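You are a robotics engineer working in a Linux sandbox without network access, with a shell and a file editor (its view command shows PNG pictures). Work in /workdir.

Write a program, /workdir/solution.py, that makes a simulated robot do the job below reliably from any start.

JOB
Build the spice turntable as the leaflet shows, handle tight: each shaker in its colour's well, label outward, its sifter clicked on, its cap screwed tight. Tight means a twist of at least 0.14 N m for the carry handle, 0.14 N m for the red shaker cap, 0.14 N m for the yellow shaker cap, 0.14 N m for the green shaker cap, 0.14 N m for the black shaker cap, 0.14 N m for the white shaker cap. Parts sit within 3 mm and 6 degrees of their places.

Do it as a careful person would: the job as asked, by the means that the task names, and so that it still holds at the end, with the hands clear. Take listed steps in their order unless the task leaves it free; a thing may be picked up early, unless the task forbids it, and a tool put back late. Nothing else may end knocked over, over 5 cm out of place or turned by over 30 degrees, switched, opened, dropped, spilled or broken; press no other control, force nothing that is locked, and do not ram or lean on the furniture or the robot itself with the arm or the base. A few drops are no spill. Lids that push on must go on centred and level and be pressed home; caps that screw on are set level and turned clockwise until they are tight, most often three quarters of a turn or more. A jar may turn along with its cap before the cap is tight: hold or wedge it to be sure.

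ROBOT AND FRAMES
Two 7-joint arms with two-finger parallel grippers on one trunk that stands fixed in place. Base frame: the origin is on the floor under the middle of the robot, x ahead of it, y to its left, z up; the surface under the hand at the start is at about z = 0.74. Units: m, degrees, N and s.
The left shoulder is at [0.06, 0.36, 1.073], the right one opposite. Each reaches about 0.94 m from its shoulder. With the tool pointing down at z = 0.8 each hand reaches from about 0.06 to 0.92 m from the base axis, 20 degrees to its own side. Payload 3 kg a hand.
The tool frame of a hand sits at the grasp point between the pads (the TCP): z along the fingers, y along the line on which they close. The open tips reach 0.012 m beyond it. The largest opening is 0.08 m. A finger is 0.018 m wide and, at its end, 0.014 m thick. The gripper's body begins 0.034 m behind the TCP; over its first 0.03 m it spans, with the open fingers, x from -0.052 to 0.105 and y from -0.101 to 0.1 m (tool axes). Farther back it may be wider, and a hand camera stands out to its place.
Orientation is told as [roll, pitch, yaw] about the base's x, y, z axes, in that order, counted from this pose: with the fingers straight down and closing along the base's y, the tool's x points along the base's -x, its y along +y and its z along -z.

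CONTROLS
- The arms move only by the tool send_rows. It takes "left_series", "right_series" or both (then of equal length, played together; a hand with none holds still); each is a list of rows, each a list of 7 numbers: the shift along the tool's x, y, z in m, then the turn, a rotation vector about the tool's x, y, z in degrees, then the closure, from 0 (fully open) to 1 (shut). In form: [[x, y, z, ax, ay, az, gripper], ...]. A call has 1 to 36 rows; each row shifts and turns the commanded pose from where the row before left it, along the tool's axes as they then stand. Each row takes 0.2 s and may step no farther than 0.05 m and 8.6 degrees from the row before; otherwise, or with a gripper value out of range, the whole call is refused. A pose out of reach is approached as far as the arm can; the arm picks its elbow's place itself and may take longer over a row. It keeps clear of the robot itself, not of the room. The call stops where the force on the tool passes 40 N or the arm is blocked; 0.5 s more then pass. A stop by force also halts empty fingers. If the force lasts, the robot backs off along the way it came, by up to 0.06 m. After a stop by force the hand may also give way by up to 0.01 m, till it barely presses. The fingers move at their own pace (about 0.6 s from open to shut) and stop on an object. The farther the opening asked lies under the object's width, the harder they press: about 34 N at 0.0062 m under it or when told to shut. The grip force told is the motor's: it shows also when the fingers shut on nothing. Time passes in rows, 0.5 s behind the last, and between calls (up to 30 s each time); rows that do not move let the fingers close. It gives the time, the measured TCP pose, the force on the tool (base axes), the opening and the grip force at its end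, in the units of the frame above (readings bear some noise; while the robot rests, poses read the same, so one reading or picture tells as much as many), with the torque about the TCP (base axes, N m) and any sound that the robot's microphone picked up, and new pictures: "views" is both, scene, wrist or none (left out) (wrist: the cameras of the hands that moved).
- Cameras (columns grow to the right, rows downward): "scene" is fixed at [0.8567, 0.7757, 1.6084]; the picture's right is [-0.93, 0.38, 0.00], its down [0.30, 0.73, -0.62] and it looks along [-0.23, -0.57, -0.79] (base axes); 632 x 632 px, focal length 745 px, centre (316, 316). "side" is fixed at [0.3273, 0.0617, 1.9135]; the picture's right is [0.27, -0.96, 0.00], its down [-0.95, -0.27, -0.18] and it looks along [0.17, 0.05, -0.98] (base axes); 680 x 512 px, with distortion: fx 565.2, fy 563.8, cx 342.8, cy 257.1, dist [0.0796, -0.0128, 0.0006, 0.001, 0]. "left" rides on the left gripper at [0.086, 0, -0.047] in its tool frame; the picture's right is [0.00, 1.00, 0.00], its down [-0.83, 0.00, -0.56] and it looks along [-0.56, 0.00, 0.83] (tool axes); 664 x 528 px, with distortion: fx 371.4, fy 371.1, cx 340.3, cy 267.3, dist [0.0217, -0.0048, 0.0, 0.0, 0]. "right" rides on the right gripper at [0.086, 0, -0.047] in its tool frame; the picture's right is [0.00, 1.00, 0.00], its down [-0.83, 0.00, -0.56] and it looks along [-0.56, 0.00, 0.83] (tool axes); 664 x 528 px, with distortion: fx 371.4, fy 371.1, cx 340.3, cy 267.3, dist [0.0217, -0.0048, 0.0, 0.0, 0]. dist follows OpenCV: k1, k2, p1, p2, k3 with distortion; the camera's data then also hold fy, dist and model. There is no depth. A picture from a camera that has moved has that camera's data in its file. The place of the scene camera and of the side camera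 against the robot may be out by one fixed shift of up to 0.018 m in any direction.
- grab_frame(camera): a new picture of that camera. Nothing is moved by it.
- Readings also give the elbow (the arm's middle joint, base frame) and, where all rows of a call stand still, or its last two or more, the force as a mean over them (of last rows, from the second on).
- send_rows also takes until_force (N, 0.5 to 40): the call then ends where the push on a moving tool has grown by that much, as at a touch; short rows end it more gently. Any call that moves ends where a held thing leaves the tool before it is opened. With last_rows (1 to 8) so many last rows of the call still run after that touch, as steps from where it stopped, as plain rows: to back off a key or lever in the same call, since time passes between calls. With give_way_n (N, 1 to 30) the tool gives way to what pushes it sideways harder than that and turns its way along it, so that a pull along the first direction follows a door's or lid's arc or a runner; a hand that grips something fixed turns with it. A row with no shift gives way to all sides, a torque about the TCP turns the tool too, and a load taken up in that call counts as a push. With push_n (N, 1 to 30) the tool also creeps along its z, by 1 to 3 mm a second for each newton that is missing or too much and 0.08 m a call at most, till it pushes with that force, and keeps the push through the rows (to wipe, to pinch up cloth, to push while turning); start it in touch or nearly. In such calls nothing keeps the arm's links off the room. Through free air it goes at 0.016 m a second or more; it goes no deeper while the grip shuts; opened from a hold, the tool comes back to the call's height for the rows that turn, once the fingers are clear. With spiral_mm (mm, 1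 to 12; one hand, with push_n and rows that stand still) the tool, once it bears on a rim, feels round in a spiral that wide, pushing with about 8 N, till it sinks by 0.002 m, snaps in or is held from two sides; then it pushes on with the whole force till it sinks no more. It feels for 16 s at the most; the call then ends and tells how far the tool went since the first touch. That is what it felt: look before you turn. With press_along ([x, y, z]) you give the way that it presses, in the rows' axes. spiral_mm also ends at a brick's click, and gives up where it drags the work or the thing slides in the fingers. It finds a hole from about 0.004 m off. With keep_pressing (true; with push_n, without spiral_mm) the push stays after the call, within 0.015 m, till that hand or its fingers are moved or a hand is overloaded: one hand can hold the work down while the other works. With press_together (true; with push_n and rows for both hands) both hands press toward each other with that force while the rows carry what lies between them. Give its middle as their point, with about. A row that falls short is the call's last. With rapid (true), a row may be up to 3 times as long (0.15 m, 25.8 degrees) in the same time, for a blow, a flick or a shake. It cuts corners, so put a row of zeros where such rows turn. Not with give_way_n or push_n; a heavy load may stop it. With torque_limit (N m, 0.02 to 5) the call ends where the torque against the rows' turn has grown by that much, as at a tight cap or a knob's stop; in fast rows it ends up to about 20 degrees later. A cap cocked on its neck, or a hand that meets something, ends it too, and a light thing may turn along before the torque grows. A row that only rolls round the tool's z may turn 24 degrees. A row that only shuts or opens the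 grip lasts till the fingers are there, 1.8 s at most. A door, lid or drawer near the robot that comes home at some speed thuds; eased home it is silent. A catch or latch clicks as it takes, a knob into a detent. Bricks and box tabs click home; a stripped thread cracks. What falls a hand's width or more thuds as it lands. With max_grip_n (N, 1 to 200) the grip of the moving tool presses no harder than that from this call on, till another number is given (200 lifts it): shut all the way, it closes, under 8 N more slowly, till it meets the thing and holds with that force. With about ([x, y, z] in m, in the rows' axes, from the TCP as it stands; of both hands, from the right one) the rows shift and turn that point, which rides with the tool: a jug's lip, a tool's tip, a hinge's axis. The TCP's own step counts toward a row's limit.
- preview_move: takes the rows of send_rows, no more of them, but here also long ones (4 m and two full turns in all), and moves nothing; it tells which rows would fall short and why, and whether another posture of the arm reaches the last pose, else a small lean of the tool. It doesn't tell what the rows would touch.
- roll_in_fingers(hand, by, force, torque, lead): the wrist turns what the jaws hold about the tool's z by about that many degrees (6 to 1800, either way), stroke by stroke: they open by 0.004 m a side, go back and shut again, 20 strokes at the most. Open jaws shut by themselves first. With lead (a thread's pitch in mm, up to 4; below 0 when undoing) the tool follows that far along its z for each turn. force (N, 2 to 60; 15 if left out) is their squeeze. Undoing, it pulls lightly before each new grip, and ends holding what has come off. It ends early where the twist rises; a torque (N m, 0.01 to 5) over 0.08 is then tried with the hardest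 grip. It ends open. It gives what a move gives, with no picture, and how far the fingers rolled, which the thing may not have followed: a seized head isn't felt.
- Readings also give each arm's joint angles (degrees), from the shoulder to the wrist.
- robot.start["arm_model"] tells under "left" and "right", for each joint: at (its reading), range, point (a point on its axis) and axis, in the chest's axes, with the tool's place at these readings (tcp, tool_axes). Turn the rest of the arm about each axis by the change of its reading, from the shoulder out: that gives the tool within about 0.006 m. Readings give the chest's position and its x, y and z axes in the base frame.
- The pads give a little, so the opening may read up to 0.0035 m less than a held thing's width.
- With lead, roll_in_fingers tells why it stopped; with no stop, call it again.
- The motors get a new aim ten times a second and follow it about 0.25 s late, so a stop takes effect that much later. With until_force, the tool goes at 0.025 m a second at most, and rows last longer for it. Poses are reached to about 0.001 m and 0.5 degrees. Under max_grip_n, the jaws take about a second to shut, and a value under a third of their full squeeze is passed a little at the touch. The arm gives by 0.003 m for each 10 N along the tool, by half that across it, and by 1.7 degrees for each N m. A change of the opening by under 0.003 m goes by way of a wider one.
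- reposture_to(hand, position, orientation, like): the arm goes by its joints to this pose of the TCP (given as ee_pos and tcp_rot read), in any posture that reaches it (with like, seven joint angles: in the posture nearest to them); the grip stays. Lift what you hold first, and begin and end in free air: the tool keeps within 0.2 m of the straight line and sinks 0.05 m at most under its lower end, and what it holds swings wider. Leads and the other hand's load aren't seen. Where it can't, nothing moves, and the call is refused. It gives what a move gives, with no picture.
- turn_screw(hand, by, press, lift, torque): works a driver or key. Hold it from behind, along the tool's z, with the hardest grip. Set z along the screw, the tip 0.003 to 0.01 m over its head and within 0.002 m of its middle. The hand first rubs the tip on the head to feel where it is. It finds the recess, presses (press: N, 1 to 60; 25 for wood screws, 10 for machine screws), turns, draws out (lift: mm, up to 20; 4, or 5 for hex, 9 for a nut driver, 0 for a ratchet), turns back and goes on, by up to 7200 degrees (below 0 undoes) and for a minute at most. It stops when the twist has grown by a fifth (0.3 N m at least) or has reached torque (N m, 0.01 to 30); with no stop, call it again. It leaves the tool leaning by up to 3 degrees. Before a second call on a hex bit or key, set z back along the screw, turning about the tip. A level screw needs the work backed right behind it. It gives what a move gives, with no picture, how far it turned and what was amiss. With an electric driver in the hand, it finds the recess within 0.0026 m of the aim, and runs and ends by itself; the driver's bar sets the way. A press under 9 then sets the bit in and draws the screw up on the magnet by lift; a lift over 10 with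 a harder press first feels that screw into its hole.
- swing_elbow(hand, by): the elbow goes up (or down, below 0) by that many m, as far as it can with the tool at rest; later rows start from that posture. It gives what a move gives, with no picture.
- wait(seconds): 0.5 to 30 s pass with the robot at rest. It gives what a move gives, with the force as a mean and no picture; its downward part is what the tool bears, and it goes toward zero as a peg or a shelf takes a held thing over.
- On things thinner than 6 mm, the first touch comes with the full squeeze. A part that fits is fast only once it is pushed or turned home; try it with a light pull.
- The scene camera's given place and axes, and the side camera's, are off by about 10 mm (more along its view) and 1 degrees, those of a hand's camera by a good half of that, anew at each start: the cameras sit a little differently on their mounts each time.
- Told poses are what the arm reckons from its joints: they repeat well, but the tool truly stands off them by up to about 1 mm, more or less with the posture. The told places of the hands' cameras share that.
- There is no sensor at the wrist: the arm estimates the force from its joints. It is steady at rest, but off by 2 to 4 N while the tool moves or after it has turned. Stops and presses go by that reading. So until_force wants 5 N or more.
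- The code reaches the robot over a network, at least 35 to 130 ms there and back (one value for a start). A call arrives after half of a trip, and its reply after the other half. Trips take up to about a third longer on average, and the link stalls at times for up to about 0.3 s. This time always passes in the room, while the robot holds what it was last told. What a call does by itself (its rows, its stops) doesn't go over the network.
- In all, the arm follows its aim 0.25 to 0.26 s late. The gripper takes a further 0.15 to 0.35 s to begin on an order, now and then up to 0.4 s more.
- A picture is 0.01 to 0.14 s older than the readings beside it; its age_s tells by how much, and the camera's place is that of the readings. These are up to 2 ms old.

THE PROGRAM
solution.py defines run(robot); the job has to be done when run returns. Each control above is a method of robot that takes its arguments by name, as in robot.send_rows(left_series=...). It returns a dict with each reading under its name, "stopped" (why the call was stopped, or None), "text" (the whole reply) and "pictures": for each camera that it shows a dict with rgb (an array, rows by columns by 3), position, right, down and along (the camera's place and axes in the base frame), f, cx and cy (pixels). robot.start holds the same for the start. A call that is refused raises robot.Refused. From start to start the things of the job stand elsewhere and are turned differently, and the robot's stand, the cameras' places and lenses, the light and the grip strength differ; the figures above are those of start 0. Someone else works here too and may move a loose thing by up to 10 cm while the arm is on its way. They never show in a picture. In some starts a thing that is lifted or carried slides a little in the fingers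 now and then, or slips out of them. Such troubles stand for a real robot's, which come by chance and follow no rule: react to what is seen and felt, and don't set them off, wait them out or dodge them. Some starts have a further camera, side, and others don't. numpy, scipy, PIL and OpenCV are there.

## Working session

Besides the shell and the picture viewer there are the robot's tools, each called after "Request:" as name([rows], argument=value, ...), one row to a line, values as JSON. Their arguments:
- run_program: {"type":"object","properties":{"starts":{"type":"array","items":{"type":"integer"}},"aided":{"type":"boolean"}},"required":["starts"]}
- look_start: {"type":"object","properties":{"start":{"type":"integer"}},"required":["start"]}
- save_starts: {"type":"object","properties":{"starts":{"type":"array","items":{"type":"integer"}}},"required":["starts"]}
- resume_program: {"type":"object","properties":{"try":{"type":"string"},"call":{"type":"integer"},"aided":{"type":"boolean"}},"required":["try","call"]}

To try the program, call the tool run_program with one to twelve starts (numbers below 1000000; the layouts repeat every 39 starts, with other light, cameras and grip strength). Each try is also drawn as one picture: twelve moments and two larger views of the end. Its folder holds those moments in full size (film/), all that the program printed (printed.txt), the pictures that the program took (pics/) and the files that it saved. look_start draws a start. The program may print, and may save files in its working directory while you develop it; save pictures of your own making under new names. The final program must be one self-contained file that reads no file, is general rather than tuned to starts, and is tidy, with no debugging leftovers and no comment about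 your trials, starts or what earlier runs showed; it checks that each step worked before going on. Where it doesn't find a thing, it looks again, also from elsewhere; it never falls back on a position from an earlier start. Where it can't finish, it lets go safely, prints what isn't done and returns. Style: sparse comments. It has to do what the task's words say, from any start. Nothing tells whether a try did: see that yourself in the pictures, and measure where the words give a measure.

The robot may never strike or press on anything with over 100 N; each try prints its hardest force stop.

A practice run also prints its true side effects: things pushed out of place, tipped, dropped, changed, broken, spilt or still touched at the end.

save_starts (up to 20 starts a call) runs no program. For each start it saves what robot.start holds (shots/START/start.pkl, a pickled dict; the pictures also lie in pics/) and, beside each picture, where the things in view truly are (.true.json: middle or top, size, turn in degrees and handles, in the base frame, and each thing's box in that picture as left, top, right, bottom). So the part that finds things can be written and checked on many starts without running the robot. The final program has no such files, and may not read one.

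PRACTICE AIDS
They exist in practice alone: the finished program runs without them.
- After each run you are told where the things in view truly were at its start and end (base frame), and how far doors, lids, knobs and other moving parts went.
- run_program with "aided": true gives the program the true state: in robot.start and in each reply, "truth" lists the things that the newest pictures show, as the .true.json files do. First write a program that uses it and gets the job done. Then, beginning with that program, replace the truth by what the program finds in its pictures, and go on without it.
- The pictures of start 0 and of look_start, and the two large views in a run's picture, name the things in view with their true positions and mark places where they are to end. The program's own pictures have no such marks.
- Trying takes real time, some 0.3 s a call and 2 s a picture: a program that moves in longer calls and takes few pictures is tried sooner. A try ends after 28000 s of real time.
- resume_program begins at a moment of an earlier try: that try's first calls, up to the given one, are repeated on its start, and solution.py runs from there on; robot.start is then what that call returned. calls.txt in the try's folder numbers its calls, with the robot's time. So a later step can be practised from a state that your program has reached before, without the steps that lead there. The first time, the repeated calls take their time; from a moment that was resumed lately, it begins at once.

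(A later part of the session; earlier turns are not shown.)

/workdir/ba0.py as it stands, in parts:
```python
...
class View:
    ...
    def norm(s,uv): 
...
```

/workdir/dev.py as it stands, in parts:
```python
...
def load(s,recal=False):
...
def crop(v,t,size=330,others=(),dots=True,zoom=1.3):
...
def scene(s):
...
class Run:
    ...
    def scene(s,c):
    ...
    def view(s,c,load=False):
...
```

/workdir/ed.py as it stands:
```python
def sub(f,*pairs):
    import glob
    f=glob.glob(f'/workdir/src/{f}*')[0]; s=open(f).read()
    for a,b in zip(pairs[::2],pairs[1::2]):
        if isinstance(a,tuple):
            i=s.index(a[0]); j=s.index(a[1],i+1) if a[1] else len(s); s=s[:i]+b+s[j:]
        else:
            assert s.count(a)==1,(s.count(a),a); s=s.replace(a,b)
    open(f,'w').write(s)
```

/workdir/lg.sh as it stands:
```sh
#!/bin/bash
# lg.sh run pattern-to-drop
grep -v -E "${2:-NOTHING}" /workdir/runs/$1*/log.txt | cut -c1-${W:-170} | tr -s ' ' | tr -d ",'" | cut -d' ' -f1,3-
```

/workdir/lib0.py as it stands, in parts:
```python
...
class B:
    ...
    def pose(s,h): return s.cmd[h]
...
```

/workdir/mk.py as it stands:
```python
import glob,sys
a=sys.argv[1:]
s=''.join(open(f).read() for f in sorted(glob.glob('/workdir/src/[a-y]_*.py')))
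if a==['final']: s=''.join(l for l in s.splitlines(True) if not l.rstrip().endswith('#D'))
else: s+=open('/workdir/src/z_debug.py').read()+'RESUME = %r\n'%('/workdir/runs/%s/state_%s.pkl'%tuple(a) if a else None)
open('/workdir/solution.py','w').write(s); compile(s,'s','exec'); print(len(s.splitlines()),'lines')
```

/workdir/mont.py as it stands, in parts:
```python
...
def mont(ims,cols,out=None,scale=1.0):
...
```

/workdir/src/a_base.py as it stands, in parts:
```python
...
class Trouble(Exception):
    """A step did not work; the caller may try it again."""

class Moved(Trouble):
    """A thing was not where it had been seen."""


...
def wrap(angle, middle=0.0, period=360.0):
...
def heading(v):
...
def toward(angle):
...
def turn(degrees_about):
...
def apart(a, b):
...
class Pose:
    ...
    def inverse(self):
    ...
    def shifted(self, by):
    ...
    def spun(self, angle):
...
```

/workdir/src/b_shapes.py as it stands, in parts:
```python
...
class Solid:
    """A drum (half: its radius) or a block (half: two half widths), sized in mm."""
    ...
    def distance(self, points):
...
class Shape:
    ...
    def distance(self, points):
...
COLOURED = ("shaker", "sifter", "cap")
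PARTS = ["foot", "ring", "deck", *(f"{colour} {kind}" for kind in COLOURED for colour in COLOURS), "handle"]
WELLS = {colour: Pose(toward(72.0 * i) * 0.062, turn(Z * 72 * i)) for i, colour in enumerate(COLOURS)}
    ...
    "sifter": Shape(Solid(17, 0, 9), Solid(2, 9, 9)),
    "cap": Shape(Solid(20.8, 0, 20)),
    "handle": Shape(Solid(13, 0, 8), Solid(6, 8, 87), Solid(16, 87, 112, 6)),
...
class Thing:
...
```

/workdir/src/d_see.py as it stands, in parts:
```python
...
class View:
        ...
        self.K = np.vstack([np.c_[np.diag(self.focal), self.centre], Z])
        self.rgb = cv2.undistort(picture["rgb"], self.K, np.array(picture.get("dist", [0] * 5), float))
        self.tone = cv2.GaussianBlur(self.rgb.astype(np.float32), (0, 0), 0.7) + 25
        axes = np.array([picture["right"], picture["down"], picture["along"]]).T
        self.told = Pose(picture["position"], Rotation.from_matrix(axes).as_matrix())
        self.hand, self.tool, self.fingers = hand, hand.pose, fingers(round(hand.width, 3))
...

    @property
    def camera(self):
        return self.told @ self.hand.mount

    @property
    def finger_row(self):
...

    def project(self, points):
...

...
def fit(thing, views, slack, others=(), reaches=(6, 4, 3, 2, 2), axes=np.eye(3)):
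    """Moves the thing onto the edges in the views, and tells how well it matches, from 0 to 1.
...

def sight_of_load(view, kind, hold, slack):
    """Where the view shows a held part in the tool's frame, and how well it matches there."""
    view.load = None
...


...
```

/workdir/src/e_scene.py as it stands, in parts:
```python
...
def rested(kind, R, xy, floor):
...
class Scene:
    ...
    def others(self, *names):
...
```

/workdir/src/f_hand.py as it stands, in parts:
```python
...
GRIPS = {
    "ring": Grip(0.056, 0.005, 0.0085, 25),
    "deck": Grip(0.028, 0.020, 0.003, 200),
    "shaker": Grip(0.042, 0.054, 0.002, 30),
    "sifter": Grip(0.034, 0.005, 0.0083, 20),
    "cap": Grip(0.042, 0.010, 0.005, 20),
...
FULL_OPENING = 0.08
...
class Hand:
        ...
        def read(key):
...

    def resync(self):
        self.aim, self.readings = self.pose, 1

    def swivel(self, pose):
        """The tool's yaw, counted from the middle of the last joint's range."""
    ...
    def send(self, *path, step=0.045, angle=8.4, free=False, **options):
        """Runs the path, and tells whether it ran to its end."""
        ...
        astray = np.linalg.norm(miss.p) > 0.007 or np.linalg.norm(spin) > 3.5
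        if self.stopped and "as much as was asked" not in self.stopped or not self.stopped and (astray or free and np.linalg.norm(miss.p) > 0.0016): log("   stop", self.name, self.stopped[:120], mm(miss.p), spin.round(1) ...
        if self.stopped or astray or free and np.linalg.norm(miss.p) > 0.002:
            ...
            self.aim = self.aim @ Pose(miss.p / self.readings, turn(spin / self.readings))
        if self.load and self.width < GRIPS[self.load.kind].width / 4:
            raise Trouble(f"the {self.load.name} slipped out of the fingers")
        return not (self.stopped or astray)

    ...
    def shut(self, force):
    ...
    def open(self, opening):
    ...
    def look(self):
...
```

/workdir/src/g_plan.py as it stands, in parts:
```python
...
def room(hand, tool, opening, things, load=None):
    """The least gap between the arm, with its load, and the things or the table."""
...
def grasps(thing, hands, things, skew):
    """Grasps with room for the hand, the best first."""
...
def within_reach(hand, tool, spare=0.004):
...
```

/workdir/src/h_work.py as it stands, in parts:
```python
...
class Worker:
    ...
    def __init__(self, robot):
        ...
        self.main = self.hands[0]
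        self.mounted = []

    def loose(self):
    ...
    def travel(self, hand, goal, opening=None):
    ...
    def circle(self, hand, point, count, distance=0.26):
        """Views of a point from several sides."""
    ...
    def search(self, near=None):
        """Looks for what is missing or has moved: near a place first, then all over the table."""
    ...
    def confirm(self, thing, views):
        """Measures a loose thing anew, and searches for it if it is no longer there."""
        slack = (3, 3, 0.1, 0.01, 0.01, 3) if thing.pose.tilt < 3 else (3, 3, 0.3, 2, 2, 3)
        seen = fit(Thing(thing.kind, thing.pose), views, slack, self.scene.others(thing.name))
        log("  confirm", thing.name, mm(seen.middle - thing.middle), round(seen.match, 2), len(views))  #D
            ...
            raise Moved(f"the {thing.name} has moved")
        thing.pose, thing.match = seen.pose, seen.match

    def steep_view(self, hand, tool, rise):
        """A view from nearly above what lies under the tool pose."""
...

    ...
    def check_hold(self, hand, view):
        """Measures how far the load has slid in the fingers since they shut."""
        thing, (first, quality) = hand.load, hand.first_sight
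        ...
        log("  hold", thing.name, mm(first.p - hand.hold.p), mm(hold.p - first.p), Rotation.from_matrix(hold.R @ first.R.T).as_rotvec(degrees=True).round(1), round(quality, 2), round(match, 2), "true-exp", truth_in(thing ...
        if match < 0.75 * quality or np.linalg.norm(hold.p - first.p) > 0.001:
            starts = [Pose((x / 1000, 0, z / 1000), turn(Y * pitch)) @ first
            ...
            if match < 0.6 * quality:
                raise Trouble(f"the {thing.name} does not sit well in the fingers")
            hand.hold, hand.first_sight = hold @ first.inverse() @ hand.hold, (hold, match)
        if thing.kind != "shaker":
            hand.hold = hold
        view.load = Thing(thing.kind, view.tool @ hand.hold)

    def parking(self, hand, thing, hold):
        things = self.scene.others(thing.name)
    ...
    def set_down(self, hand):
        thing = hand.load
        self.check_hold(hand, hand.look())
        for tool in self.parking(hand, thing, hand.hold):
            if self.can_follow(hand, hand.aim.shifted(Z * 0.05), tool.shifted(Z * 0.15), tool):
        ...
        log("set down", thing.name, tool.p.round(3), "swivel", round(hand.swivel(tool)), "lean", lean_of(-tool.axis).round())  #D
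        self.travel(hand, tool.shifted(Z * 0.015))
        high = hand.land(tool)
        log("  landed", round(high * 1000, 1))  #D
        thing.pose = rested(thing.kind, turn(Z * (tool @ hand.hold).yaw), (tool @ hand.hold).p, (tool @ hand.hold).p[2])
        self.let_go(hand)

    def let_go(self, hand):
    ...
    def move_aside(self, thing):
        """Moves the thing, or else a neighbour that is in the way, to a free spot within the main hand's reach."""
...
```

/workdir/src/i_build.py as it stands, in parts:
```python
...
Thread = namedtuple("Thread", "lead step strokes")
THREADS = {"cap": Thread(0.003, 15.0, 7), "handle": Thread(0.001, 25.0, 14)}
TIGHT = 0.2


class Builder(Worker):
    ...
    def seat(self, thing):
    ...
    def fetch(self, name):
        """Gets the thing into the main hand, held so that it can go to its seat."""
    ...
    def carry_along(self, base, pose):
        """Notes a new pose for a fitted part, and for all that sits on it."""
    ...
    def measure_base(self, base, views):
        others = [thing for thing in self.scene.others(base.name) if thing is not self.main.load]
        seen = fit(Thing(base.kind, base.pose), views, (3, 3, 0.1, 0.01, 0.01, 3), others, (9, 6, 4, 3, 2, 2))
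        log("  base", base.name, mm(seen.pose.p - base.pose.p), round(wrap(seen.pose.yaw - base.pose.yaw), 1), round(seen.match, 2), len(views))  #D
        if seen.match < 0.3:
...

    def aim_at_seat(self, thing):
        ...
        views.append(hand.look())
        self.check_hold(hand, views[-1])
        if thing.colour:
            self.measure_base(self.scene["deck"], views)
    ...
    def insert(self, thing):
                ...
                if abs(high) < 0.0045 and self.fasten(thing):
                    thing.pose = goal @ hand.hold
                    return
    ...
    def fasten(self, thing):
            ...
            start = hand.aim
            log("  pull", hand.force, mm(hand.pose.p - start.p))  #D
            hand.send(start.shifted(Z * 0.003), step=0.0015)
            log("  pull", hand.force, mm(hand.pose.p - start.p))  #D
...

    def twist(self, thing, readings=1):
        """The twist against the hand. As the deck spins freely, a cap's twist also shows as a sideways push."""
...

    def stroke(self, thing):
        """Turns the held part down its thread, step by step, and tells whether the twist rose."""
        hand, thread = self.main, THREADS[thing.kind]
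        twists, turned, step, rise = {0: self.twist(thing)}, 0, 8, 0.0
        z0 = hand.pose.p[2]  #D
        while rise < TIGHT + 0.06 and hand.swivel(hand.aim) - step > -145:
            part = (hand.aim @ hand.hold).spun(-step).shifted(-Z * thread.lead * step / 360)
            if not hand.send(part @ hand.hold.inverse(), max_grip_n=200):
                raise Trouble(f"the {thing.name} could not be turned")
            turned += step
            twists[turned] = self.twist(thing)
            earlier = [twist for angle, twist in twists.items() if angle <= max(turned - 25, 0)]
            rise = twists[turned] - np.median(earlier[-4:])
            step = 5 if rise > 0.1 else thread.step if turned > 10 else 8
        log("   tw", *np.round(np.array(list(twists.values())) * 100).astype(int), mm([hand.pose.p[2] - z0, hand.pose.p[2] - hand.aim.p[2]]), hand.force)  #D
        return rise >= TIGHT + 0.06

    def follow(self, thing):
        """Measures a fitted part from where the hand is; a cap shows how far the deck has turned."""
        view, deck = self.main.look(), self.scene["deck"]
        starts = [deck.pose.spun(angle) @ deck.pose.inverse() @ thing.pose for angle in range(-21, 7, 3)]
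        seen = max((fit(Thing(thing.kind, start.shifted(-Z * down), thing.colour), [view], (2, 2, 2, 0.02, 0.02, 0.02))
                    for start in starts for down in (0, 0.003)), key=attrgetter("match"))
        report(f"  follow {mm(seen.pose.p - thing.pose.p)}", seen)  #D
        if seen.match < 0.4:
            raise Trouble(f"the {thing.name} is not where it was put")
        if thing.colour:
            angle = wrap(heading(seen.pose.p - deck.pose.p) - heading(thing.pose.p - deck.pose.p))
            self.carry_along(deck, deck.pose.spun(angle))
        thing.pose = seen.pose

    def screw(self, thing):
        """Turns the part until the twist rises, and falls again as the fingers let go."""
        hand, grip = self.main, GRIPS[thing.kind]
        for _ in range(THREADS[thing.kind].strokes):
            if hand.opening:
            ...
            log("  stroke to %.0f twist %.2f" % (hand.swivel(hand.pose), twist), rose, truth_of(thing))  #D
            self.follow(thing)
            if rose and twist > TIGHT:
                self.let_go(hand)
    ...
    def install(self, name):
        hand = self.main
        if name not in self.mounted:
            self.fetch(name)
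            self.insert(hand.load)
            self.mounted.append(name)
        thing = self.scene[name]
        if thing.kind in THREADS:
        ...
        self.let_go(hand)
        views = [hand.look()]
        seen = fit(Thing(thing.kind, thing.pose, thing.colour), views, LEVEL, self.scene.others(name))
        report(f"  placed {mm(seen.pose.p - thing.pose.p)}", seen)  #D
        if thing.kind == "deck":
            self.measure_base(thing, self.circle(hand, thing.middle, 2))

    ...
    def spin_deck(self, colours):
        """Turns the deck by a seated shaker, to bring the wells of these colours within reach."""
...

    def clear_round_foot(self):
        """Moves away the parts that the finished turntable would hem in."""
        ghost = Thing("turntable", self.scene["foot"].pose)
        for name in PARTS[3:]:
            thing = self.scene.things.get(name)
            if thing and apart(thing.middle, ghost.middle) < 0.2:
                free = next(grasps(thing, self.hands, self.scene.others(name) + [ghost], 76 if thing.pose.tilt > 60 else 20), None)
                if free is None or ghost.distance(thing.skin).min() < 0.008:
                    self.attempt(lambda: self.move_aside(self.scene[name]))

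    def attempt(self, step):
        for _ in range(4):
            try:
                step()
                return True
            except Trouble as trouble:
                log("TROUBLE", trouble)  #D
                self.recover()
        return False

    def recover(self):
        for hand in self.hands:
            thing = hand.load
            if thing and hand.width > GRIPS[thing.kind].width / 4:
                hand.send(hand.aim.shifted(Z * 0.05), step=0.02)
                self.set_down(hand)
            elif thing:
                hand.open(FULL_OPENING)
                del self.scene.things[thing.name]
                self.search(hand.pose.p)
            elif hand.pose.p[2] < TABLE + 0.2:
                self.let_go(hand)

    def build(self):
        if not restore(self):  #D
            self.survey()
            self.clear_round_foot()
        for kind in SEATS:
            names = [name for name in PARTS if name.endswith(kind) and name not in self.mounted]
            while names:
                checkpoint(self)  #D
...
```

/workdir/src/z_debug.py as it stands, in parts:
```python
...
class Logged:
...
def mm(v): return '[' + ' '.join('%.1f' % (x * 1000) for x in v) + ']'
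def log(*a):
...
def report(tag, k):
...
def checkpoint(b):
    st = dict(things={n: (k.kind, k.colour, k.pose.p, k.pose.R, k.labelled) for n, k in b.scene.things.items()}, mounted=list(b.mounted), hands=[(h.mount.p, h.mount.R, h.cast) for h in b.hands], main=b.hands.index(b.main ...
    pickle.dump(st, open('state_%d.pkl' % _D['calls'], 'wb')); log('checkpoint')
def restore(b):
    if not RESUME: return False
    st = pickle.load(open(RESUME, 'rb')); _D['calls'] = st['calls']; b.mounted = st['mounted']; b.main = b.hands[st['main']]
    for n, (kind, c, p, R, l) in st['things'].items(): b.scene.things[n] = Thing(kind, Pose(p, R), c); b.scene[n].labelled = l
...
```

```bash
cd /workdir && ./lg.sh 024 "confirm|seen|shut| true |above|checkp" | head -150
```

```text
494 pick green cap left tool [ 0.558 -0.002 0.767] swivel 6 lean [ 0. -0. 0.] open 0.058
507 hold green cap [-0.3 0.2 -0.6] [-0.3 0.5 -0.5] [ 0. -0. 0.] 0.84 0.84 true-exp ([-1.9 -0.4 0.0] 0)
507 base deck [-0.1 -1.2 -0.1] 0.8 0.55 2
507 base green sifter [-0.6 -0.4 -0.0] 0.0 0.85 2
510 press 2.3 [0.9 1.4 5.7] False
511 down -0.3 [0.7 -0.4 -0.3]
530 tw 16 17 22 14 15 5 14 8 9 1 1 7 0 -7 9 1 1 -7 2 -5 [-2.3 0.3] [-2.9 1.4 -1.3]
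533 stroke to -144 twist -0.06 False ([0.633 0.194 0.867] -33.0 0 -116.0 103.0)
534 follow [2.0 -0.2 -1.8] green cap [0.633 0.194 0.868] tilt 0 match 0.92 err [0.4 -0.3 1.5] tilt 0 dyaw -0
535 stop left [-0.7 0.3 1.5] [0.3 0.1 0. ] [ 1.3 0.3 -0.1]
556 tw 13 14 21 3 7 17 8 9 4 13 10 4 6 2 -2 9 1 4 8 20 15 [-2.3 -0.8] [-5.3 4.6 -2. ]
559 stroke to -141 twist 0.18 False ([0.635 0.196 0.864] 52.0 0 -119.0 100.0)
560 follow [1.6 2.1 -2.5] green cap [0.635 0.196 0.866] tilt 0 match 0.92 err [0.0 -0.1 1.9] tilt 0 dyaw 0
561 stop left [0.2 -0.1 1.7] [0.3 0.2 0.2] [ 1.2 -0.1 -1. ]
563 tw 16 49 [0.3 -0.5] [3.1 7.1 1.8]
566 stroke to 127 twist 0.29 True ([0.637 0.202 0.864] 47.0 0 -123.0 95.0)
567 follow [0.1 4.9 -0.1] green cap [0.635 0.201 0.866] tilt 0 match 0.91 err [-1.9 -1.3 1.8] tilt 0 dyaw 0
569 pick black cap left tool [ 0.474 -0.181 0.761] swivel -83 lean [ -0. -21. 0.] open 0.058
570 stop left [-0.9 -0.7 1.1] [0. 0.1 0.2] [-1. 1.8 -4.7]
582 hold black cap [-0.0 -0.2 -0.7] [-0.1 0.8 -0.2] [ 0. 0.2 -0. ] 0.73 0.81 true-exp ([-0.7 -0.6 0.2] 1)
582 base deck [-0.3 -0.9 -0.0] -1.6 0.56 2
582 base black sifter [-0.6 -0.4 0.0] 0.0 0.77 2
585 press 5.4 [-2.3 0.7 7.4] False
586 down -1.1 [0.0 0.1 -0.7]
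605 tw -12 -13 -10 -7 4 -4 -14 2 -20 0 -12 -2 -14 -20 -7 -11 -9 -14 -12 -4 [-2.0 0.9] [-4.7 2.5 -1.8]
608 stroke to -137 twist 0.04 False ([0.641 0.129 0.867] -147.0 0 -50.0 94.0)
609 follow [1.1 0.1 -2.3] black cap [0.642 0.128 0.868] tilt 0 match 0.94 err [1.2 -0.7 1.0] tilt 0 dyaw -0
631 tw -16 -10 -11 -10 -7 -2 -11 0 -7 -12 -3 -12 -6 1 -9 -5 -13 4 2 -4 6 [-2.4 -0.8] [-4.7 1.3 -3.7]
634 stroke to -141 twist 0.21 False ([0.642 0.13 0.864] -63.0 0 -54.0 93.0)
635 follow [0.4 1.1 -1.9] black cap [0.643 0.129 0.866] tilt 0 match 0.92 err [0.5 -0.7 2.1] tilt 0 dyaw -0
636 stop left [-0.2 -0.4 2.5] [-0.1 -0.1 -0.1] [ 2.3 0.2 -3.3]
639 tw -14 11 18 [0.2 0.3] [-3.5 2.8 -1.3]
642 stroke to 123 twist 0.29 True ([0.641 0.132 0.864] -73.0 0 -56.0 91.0)
643 follow [-4.0 1.9 -0.3] black cap [0.639 0.131 0.866] tilt 0 match 0.89 err [-2.5 -0.7 1.8] tilt 0 dyaw -0
644 pick yellow cap left tool [0.453 0.032 0.756] swivel 55 lean [0. 0. 0.] open 0.058
657 hold yellow cap [-0.1 0.7 -0.4] [-0.3 0.2 -0.4] [ 0. -0. 0.] 0.89 0.88 true-exp ([-1.6 -0.5 0.4] 0)
657 base deck [0.5 -0.5 0.0] -0.9 0.63 2
657 base yellow sifter [-0.3 -0.6 -0.0] 0.0 0.85 2
660 press 2.0 [-0.9 0.2 6.8] False
661 down -0.6 [0.1 -0.3 -0.2]
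680 tw 0 0 6 2 -7 -5 -11 -2 -4 -10 -8 -4 -13 -22 -16 -19 -15 -21 -23 -21 [-2.2 0.8] [-4. 0.5 1.3]
683 stroke to -141 twist 0.04 False ([0.707 0.227 0.867] 103.0 0 163.0 91.0)
684 follow [0.6 -1.0 -1.8] yellow cap [0.708 0.226 0.868] tilt 0 match 0.91 err [1.4 -0.5 1.5] tilt 0 dyaw 0
685 stop left [0.9 0.1 2.2] [ 0.2 -0.1 0.1] [-0.4 0. 0. ]
706 tw 1 8 5 2 -3 -2 0 -2 -14 -11 -6 -6 -15 -9 -16 -23 -14 -14 -11 3 11 [-1.7 0.8] [ 3.5 4. -0.9]
709 stroke to -141 twist 0.25 False ([0.711 0.227 0.864] -172.0 0 158.0 88.0)
710 follow [3.8 -0.7 -2.4] yellow cap [0.712 0.226 0.866] tilt 0 match 0.91 err [1.2 -1.2 2.1] tilt 0 dyaw 0
713 tw 1 40 [0.7 0.4] [ 4.9 -1. 0.3]
716 stroke to 128 twist 0.40 True ([0.716 0.225 0.864] -178.0 0 152.0 82.0)
717 follow [1.9 -1.6 -0.6] yellow cap [0.714 0.224 0.865] tilt 0 match 0.89 err [-1.9 -0.8 1.5] tilt 0 dyaw 0
718 pick white cap left tool [ 0.569 -0.17 0.767] swivel 1 lean [0. 0. 0.] open 0.058
731 hold white cap [-0.0 0.1 -0.7] [-0.3 0.6 -0.4] [-0. 0. -0.] 0.8 0.5 true-exp None
731 SLID [-0.6 1.1 -0.7] [0. 0.1 0.1] 0.66
731 base deck [-1.1 0.6 -0.0] -0.9 0.49 2
731 base white sifter [-1.7 -0.4 0.0] 0.0 0.89 2
734 press 0.4 [ 2.6 0.1 -0.3] False
736 press 2.3 [-2.3 -0.2 2.3] False
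737 down 1.9 [0.1 0.4 2.1]
756 tw -7 -2 -15 -2 -5 -8 -15 1 -15 -9 -2 -5 6 -6 -4 -7 -6 -13 -5 -5 [-1.9 0.8] [-2.8 -5.3 -1. ]
759 stroke to -138 twist 0.04 False 
760 follow [-0.9 -1.7 -1.8] white cap [0.698 0.107 0.869] tilt 0 match 0.81
782 tw -3 -1 -11 -1 -13 -11 -12 -5 -9 -6 -9 -13 -6 -2 -3 -3 0 -9 9 9 0 [-1.8 -0.6] [-4.1 -0.4 -2.9]
785 stroke to -131 twist 0.07 False 
786 follow [-0.1 -0.1 -2.3] white cap [0.698 0.107 0.866] tilt 0 match 0.82
787 stop left [-0.0 0.9 1.8] [ 0.1 -0. -0. ] [ 0.2 1.3 -1. ]
793 tw -9 12 13 16 15 64 [-0.1 0.0] [-10.2 1.3 0.5]
796 stroke to 109 twist 0.70 True 
797 follow [-8.9 0.1 -0.6] white cap [0.689 0.107 0.866] tilt 0 match 0.79
798 pick red cap right tool [ 0.742 -0.27 0.756] swivel 7 lean [-0. -0. 0.] open 0.058
809 hold red cap [0.2 -0.7 0.3] [-0.0 -0.2 -0.2] [0. 0. 0.] 0.88 0.88 true-exp ([-1.3 -1.0 0.1] 0)
809 set down red cap [ 0.608 -0.129 0.768] swivel 7 lean [-0. 0. 0.]
812 press 2.5 [-1.5 -0.6 3.7] False
813 landed 0.3
815 pick red cap left tool [ 0.609 -0.13 0.767] swivel -3 lean [0. 0. 0.] open 0.058
816 stop right [2.1 -0.1 0.8] [-0.1 -0.2 0.2] [ 2.2 4.1 -2. ]
827 review [red cap]
827 refound red cap [ 0.609 -0.127 0.761] tilt 0 match 0.80 err [-0.2 -0.3 -0.7] tilt 0 dyaw -0
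827 TROUBLE the red cap has moved
827 pick red cap left tool [ 0.609 -0.127 0.766] swivel -4 lean [-0. -0. 0.] open 0.058
841 hold red cap [-0.1 0.0 -0.8] [-0.3 0.6 -0.5] [ 0. -0.2 0. ] 0.71 0.83 true-exp ([-1.0 0.0 -1.0] 0)
841 base deck [1.3 0.4 -0.1] -1.1 0.47 2
841 base red sifter [-0.3 -1.2 -0.0] 0.0 0.83 2
844 press 5.6 [2.1 0.2 7.7] False
845 down -0.9 [0.2 -0.5 -0.6]
865 tw 6 5 -6 -3 -14 -14 -12 -11 -2 3 -13 -16 -12 -11 -11 -15 -13 -9 -10 -13 -10 [-2.0 0.8] [-1. 0.7 -0.1]
868 stroke to -131 twist 0.07 False ([0.749 0.151 0.867] 86.0 0 69.0 72.0)
869 follow [1.5 -0.3 -2.1] red cap [0.751 0.15 0.868] tilt 0 match 0.90 err [1.7 -0.6 1.1] tilt 0 dyaw 0
893 tw -13 -7 -12 -8 -9 1 -13 2 -8 -6 -9 -6 -6 -6 -2 -9 -10 -19 -12 -3 7 5 16 [-2.3 -0.1] [-4.4 -1.5 -1. ]
896 stroke to -141 twist 0.27 True ([0.749 0.148 0.864] 171.0 0 67.0 69.0)
897 follow [-0.5 -3.3 -2.1] red cap [0.75 0.147 0.866] tilt 0 match 0.88 err [1.2 -0.9 2.0] tilt 0 dyaw 0
898 pick handle left tool [0.614 0.282 0.853] swivel -7 lean [-0. 0. 0.] open 0.048
899 stop left [0.5 0.9 1.6] [-0.1 0. 0. ] [-0.9 1.1 -4.5]
911 hold handle [-0.0 0.1 -0.4] [-0.8 0.7 -0.3] [ 0. -0.3 0. ] 0.75 0.75 true-exp None
911 SLID [-0.9 0.6 -0.3] [ 0.2 -0.3 0.1] 0.78
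911 base deck [0.5 0.2 -0.0] -0.9 0.65 2
914 press 2.5 [-2.4 -0.7 3.3] False
915 down 1.7 [-0.5 -0.9 1.7]
928 tw -1 -5 3 0 3 -1 0 9 -8 -16 -24 -22 -7 -14 [-0.4 0.7] [ 1.1 -5.9 -5.3]
928 pull [ 1.1 -5.9 -5.3] [0.9 -1.3 0.7]
929 pull [ 1.9 -4.9 -11.6] [0.5 -0.8 0.9]
930 pull [ 1.8 -5.6 -5.8] [0.7 -1.1 0.7]
930 tw -2 [0.0 0.7] [ 1.8 -5.6 -5.8]
933 stroke to -140 twist 0.09 False 
934 follow [-0.5 -0.9 0.7] handle [0.69 0.169 0.868] tilt 0 match 0.80
949 tw 4 -9 0 -4 6 -14 -13 -22 -19 -2 -18 -15 -12 -20 [-0.2 1.7] [-4. -2.9 -3.3]
952 stroke to -136 twist -0.03 False 
953 follow [0.3 0.3 -1.0] handle [0.69 0.17 0.867] tilt 0 match 0.78
969 tw -6 -13 14 -16 1 -9 -17 -9 -6 -8 -14 -14 -10 -22 -6 [-0.4 1.1] [-4.7 -1.8 -4.1]
972 stroke to -141 twist 0.01 False 
973 follow [0.0 0.1 -0.6] handle [0.69 0.17 0.867] tilt 0 match 0.79
987 tw 3 -5 1 -12 -2 -12 -6 -18 -20 -18 -18 -9 -25 [-0.6 1.0] [-4.6 -1.1 -4.1]
990 stroke to -131 twist 0.04 False 
991 follow [0.2 0.1 -0.7] handle [0.69 0.17 0.866] tilt 0 match 0.81
992 stop left [0.2 -0.2 -1.6] [-0.2 -0.2 -0.1] [ 0.8 -0.2 -1.7]
1005 tw 9 -10 15 -5 -23 -14 -16 -21 -37 -16 -17 -10 -28 [-0.4 1.0] [-2.6 1.5 -4.4]
1008 stroke to -131 twist -0.15 False 
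1009 follow [0.2 0.0 -0.8] handle [0.69 0.17 0.865] tilt 0 match 0.81
1017 tw 2 2 -6 -12 16 1 46 [-0.1 0.6] [ 0.2 0.9 -2.8]
1020 stroke to 39 twist 0.46 True 
1021 follow [-1.2 1.3 0.0] handle [0.689 0.171 0.865] tilt 0 match 0.84
1024 END
```

View /workdir/runs/024_start11/film.png

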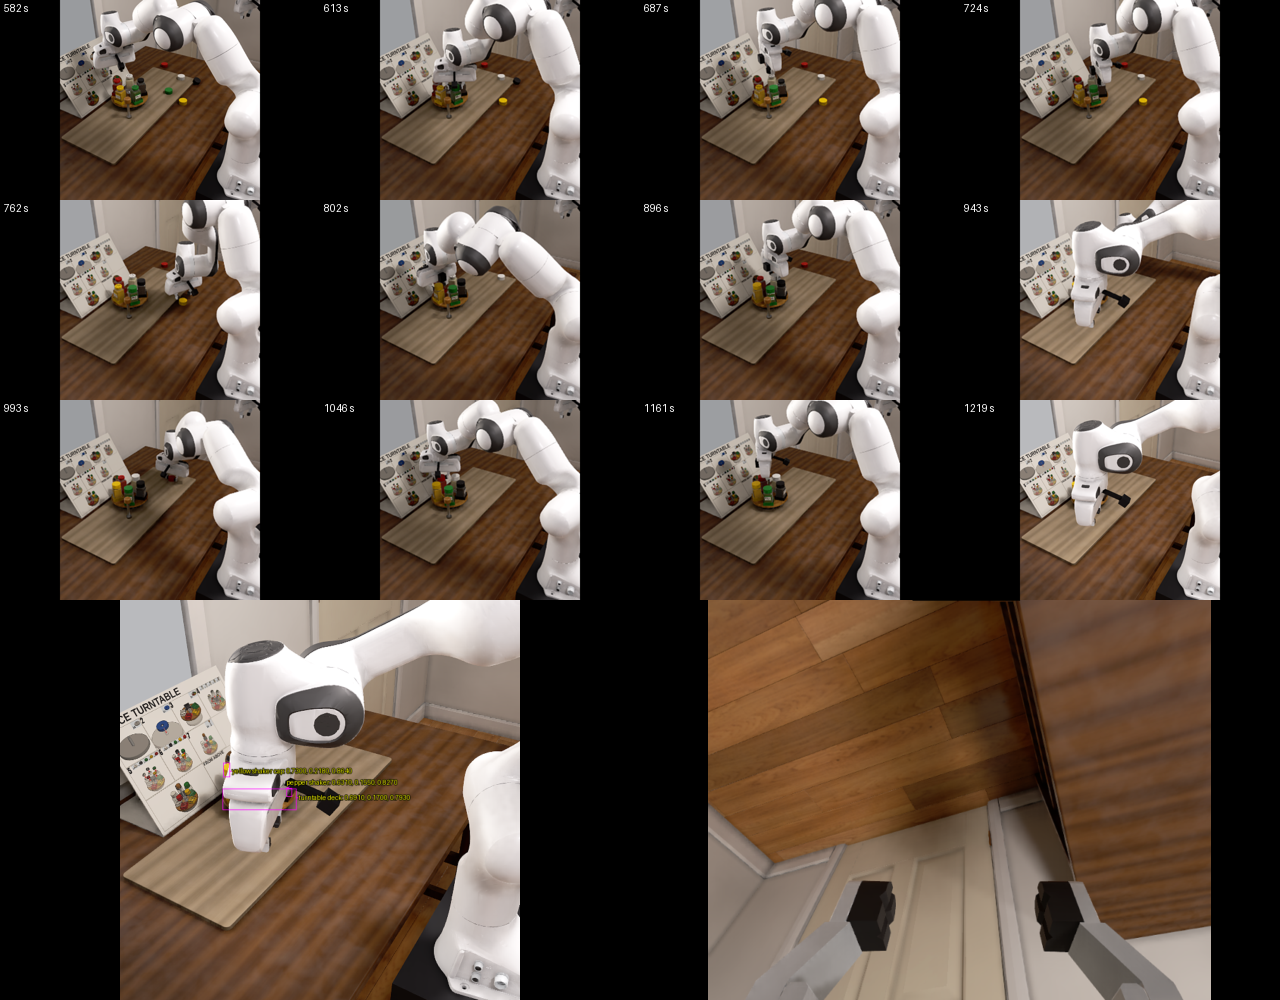

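```bash
cd /workdir; ./lg.sh 024 | grep -E "^8(1[5-9]|2[0-7]) "; cat > t11.py <<'E'
from dev import *
r=Run('024*'); ims=[]
for c in (534,567,970+3):
    v=r.view(c); T=v.rec['truth']; n='green cap' if c<900 else 'handle'
    k=Thing(n.split()[-1],Pose(np.array(T[n]['centre'])-Z*.01 if c<900 else (.69,.17,.811)))
    fit(k,[v],(2,2,2,.02,.02,.02)); ims.append(crop(v,k,500))
mont(ims,3,'v/o.png')
E
python3 t11.py
```

```text
815 pick red cap left tool [ 0.609 -0.13 0.767] swivel -3 lean [0. 0. 0.] open 0.058
816 stop right [2.1 -0.1 0.8] [-0.1 -0.2 0.2] [ 2.2 4.1 -2. ]
818 confirm red cap [-0.1 2.6 -0.0] 0.32 1
827 review [red cap]
827 refound red cap [ 0.609 -0.127 0.761] tilt 0 match 0.80 err [-0.2 -0.3 -0.7] tilt 0 dyaw -0
827 TROUBLE the red cap has moved
827 pick red cap left tool [ 0.609 -0.127 0.766] swivel -4 lean [-0. -0. 0.] open 0.058
```

View /workdir/v/o.png

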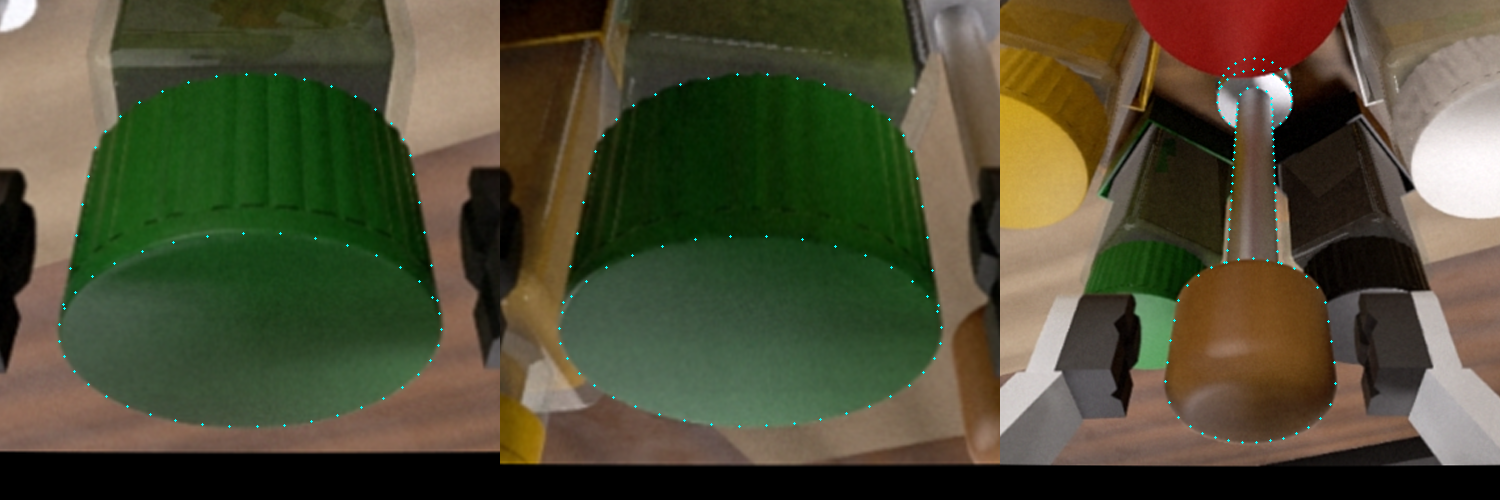

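```bash
cd /workdir && python3 - <<'E'
from ed import sub
sub('b_','Solid(20.8, 0, 20)','Solid(21, 0, 20)')
sub('d_','def sight_of_load(','''def refit(thing, views, slack, others=(), starts=()):
    """The thing as the views show it, near its own pose or one of the other starts."""
    def trial(start):
        return fit(Thing(thing.kind, start, thing.colour), views, slack, others)

    seen = trial(thing.pose)
    if seen.match < (0.45 if thing.shape.period else 0.65):
        starts = [*starts, *(thing.pose.shifted(toward(60.0 * way) * 0.0035) for way in range(6))]
        best = max(map(trial, starts), key=attrgetter("match"))
        return best if best.match > seen.match + 0.03 else seen
    return seen


def sight_of_load(''')
sub('f_','''        if self.load and self.width < GRIPS[self.load.kind].width / 4:
''','''        if self.load and not self.holds:
''','''    def resync(''','''    @property
    def holds(self):
        return bool(self.load) and self.width > GRIPS[self.load.kind].width / 4

    def resync(''',' or free and np.linalg.norm(miss.p) > 0.0016)',' or free and np.linalg.norm(miss.p) > 0.003)',
'if self.stopped and "as much as was asked" not in self.stopped','if self.stopped and "asked" not in self.stopped')
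sub('h_','seen = fit(Thing(thing.kind, thing.pose), views, slack, self.scene.others(thing.name))','seen = refit(thing, views, slack, self.scene.others(thing.name))',
'''        """Measures how far the load has slid in the fingers since they shut."""''','''        """Measures how far the load has slid in the fingers since they shut, and tells whether that worked."""''',
'''                raise Trouble(f"the {thing.name} does not sit well in the fingers")
''','''                return False
''','np.linalg.norm(hold.p - first.p) > 0.001:','np.linalg.norm(hold.p - first.p) > 0.0015:',
'''        view.load = Thing(thing.kind, view.tool @ hand.hold)
''','''        view.load = Thing(thing.kind, view.tool @ hand.hold)
        return True
''',
'''        self.check_hold(hand, hand.look())
''','''        known = self.check_hold(hand, hand.look())
''','self.travel(hand, tool.shifted(Z * 0.015))','self.travel(hand, tool.shifted(Z * (0.025 if known else 0.05)))',
'''        thing.pose = rested(thing.kind, turn(Z * (tool @ hand.hold).yaw), (tool @ hand.hold).p, (tool @ hand.hold).p[2])
''','''        thing.pose = tool @ hand.hold
''')
sub('i_','''        seen = fit(Thing(base.kind, base.pose), views, (3, 3, 0.1, 0.01, 0.01, 3), others, (9, 6, 4, 3, 2, 2))
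''','''        starts = [base.pose.spun(angle) for angle in range(-30, 31, 3)] if base.kind == "deck" else ()
        seen = refit(base, views, (3, 3, 0.1, 0.01, 0.01, 3), others, starts)
''','''        self.check_hold(hand, views[-1])
''','''        if not self.check_hold(hand, views[-1]):
            raise Trouble(f"the {thing.name} does not sit well in the fingers")
''',
('            log("  pull", hand.force, mm(hand.pose.p - start.p))  #D\n            hand.send(start.sh','    def twist('),'''            before = hand.pose.p[2]
            hand.send(start.shifted(Z * 0.003), step=0.0015)
            risen = hand.pose.p[2] - before
            log("  pull", hand.force, round(risen * 1000, 1))  #D
            hand.send(start)
            return risen < 0.0018
        return True

''',
('    def stroke(','    def screw('),'''    def stroke(self, thing):
        """Turns the held part down its thread, in small steps where it resists, and tells whether the twist rose."""
        hand, thread = self.main, THREADS[thing.kind]
        twists, turned, wary, rise = {0: self.twist(thing)}, 0, 1, 0.0
        while rise < TIGHT + 0.06 and hand.swivel(hand.aim) > (-146 if wary else -130):
            step = 6 if wary else min(thread.step, hand.swivel(hand.aim) + 133)
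            part = (hand.aim @ hand.hold).spun(-step).shifted(-Z * thread.lead * step / 360)
            went = hand.send(part @ hand.hold.inverse(), max_grip_n=200, **({} if wary else {"torque_limit": 0.2}))
            if wary and not went:
                raise Trouble(f"the {thing.name} could not be turned")
            turned += step
            twists[turned] = self.twist(thing)
            earlier = [twist for angle, twist in twists.items() if angle <= max(turned - 28, 0)]
            rise = twists[turned] - np.mean(earlier[-2:])
            wary = 4 if not went else max(wary - 1, int(rise > 0.1))
        log("   tw", *("%d:%d" % (a, t * 100) for a, t in twists.items()))  #D
        return rise >= TIGHT + 0.06

    def follow(self, thing):
        """Checks from where the hand is that a fitted part is in place; a cap shows how far the deck has turned."""
        deck = self.scene["deck"]
        turns = range(-21, 7, 3) if thing.colour else ()
        seen = refit(thing, [self.main.look()], (2, 2, 1, 0.02, 0.02, 2), self.scene.others(*self.mounted),
                     [deck.pose.spun(angle) @ deck.pose.inverse() @ thing.pose.shifted(-Z * 0.001) for angle in turns])
        report(f"  follow {mm(seen.pose.p - thing.pose.p)}", seen)  #D
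        if seen.match < 0.3 or seen.pose.p[2] > thing.pose.p[2] + 0.006:
            self.mounted.remove(thing.name)
            self.lose(thing)
        if thing.kind == "cap":
            angle = wrap(heading(seen.pose.p - deck.pose.p) - heading(thing.pose.p - deck.pose.p))
            self.carry_along(deck, deck.pose.spun(angle))
        if thing.kind in THREADS:
            thing.pose = seen.pose

''',
('        views = [hand.look()]\n        seen = fit(','        if thing.kind == "deck":\n            self.measure_base(thing'),'        self.follow(thing)\n',
'''        if name not in self.mounted:
            self.fetch(name)
''','''        if name not in self.mounted:
            if name in ("ring", "deck"):
                self.clear_round_foot()
            self.fetch(name)
''',
'thing.pose = goal @ hand.hold','thing.pose = self.seat(thing)',
'Thread(0.003, 15.0, 7), "handle": Thread(0.001, 25.0, 14)','Thread(0.003, 42, 7), "handle": Thread(0.001, 90, 14)','TIGHT = 0.2\n','TIGHT = 0.22\n',
('    def clear_round_foot(','    def build('),'''    def clear_round_foot(self):
        """Moves away the parts that the finished turntable would hem in, and measures the foot."""
        foot = self.scene["foot"]
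        ghost = Thing("turntable", foot.pose)

        def hemmed_in(thing):
            things, skew = self.scene.others(thing.name) + [ghost], 76 if thing.pose.tilt > 60 else 20
            return apart(thing.middle, ghost.middle) < 0.2 and thing.kind not in ("ring", "deck") and (
                ghost.distance(thing.skin).min() < 0.008 or not next(grasps(thing, self.hands, things, skew), None))

        for _ in range(8):
            thing = next(filter(hemmed_in, self.loose()), None)
            if thing is None:
                break
            self.move_aside(thing)
        self.confirm(foot, self.circle(self.main, foot.middle, 2, 0.22))
        if "ring" in self.mounted:
            self.scene["ring"].pose = self.seat(self.scene["ring"])

    def attempt(self, step, *arguments):
        """Does a step, and after trouble clears the hands and does it again."""
        for tries_left in reversed(range(6)):
            try:
                self.free_hands()
                return step(*arguments)
            except (Trouble, self.robot.Refused) as trouble:
                log("TROUBLE", trouble)  #D
                if not tries_left:
                    raise Trouble(trouble) from None

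    def free_hands(self):
        for hand in self.hands:
            thing = hand.load
            if thing is None or thing.name in self.mounted:
                if not hand.opening or room(hand, hand.pose, hand.width, self.scene.others()) < 0.012:
                    hand.resync()
                    self.let_go(hand)
                continue
            held = hand.holds
            hand.resync()
            hand.load = thing if held else None
            hand.send(within_reach(hand, hand.aim.shifted(Z * 0.05)), step=0.02)
            if held:
                self.set_down(hand)
            else:
                hand.open(FULL_OPENING)
                del self.scene.things[thing.name]
                self.search(hand.pose.p)

''',
('    def build(',''),'''    def install_next(self, kind):
        """Fits the part of this kind that is the easiest to reach."""
        def stretch(name):
            return self.stretch((self.scene["deck"].pose @ WELLS[name.split()[0]]).p) if kind in COLOURED else 0

        names = [name for name in PARTS if name.endswith(kind) and name not in self.done]
        names = [name for name in names if name in self.mounted] or names
        if min(map(stretch, names)) > 0.695:
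            self.spin_deck([name.split()[0] for name in names])
        name = min(names, key=stretch)
        self.install(name)
        self.done.append(name)

    def build(self):
        if not restore(self): self.attempt(self.survey)  #D
        #F self.attempt(self.survey)
        for name in PARTS[len(self.done):]:
            checkpoint(self)  #D
            self.attempt(self.install_next, name.split()[-1])

    def withdraw(self):
        for hand in self.hands:
            self.travel(hand, hand.rest)


def run(robot):
    robot = Logged(robot)  #D
    builder = Builder(robot)
    try:
        builder.build()
        final_look(builder)  #D
    except Trouble as trouble:
        print("Stopped:", trouble)
    try:
        builder.attempt(builder.withdraw)
    except Trouble as trouble:
        print("The hands are not clear:", trouble)
    left = [name for name in PARTS if name not in builder.done]
    print("Not fitted: " + ", ".join(left) if left else "The turntable is built.")
    log("END")  #D
''')
sub('h_','self.mounted = []','self.mounted, self.done = [], ["foot"]',
('            del self.scene.things[thing.name]\n            self.search(thing.middle)','        thing.pose, thing.match = seen'),'            self.lose(thing)\n',
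'    def steep_view(','''    def lose(self, thing):
        del self.scene.things[thing.name]
        self.search(thing.middle)
        raise Trouble(f"the {thing.name} was not where it should be")

    def steep_view(''')
sub('a_',('class Moved(','# -----'),'')
sub('z_',"mounted=list(b.mounted),","mounted=list(b.mounted), done=list(b.done),","b.mounted = st['mounted'];","b.mounted = st['mounted']; b.done = st.get('done') or ['foot'] + b.mounted;",
"def restore(","""def final_look(b):
    b.travel(b.main, b.main.aim.shifted(Z * .01), FULL_OPENING); vs = b.circle(b.main, b.scene['deck'].middle + Z * .03, 3, .27)
    cv2.imwrite('final.jpg', np.hstack([v.rgb[20:420, 120:560, ::-1] for v in vs]))
def restore(""")
s=open('mk.py').read()
s=s.replace("if not l.rstrip().endswith('#D'))","if not l.rstrip().endswith('#D')).replace('#F ','')")
open('mk.py','w').write(s)
E
python3 mk.py
```

```text
1620 lines
```

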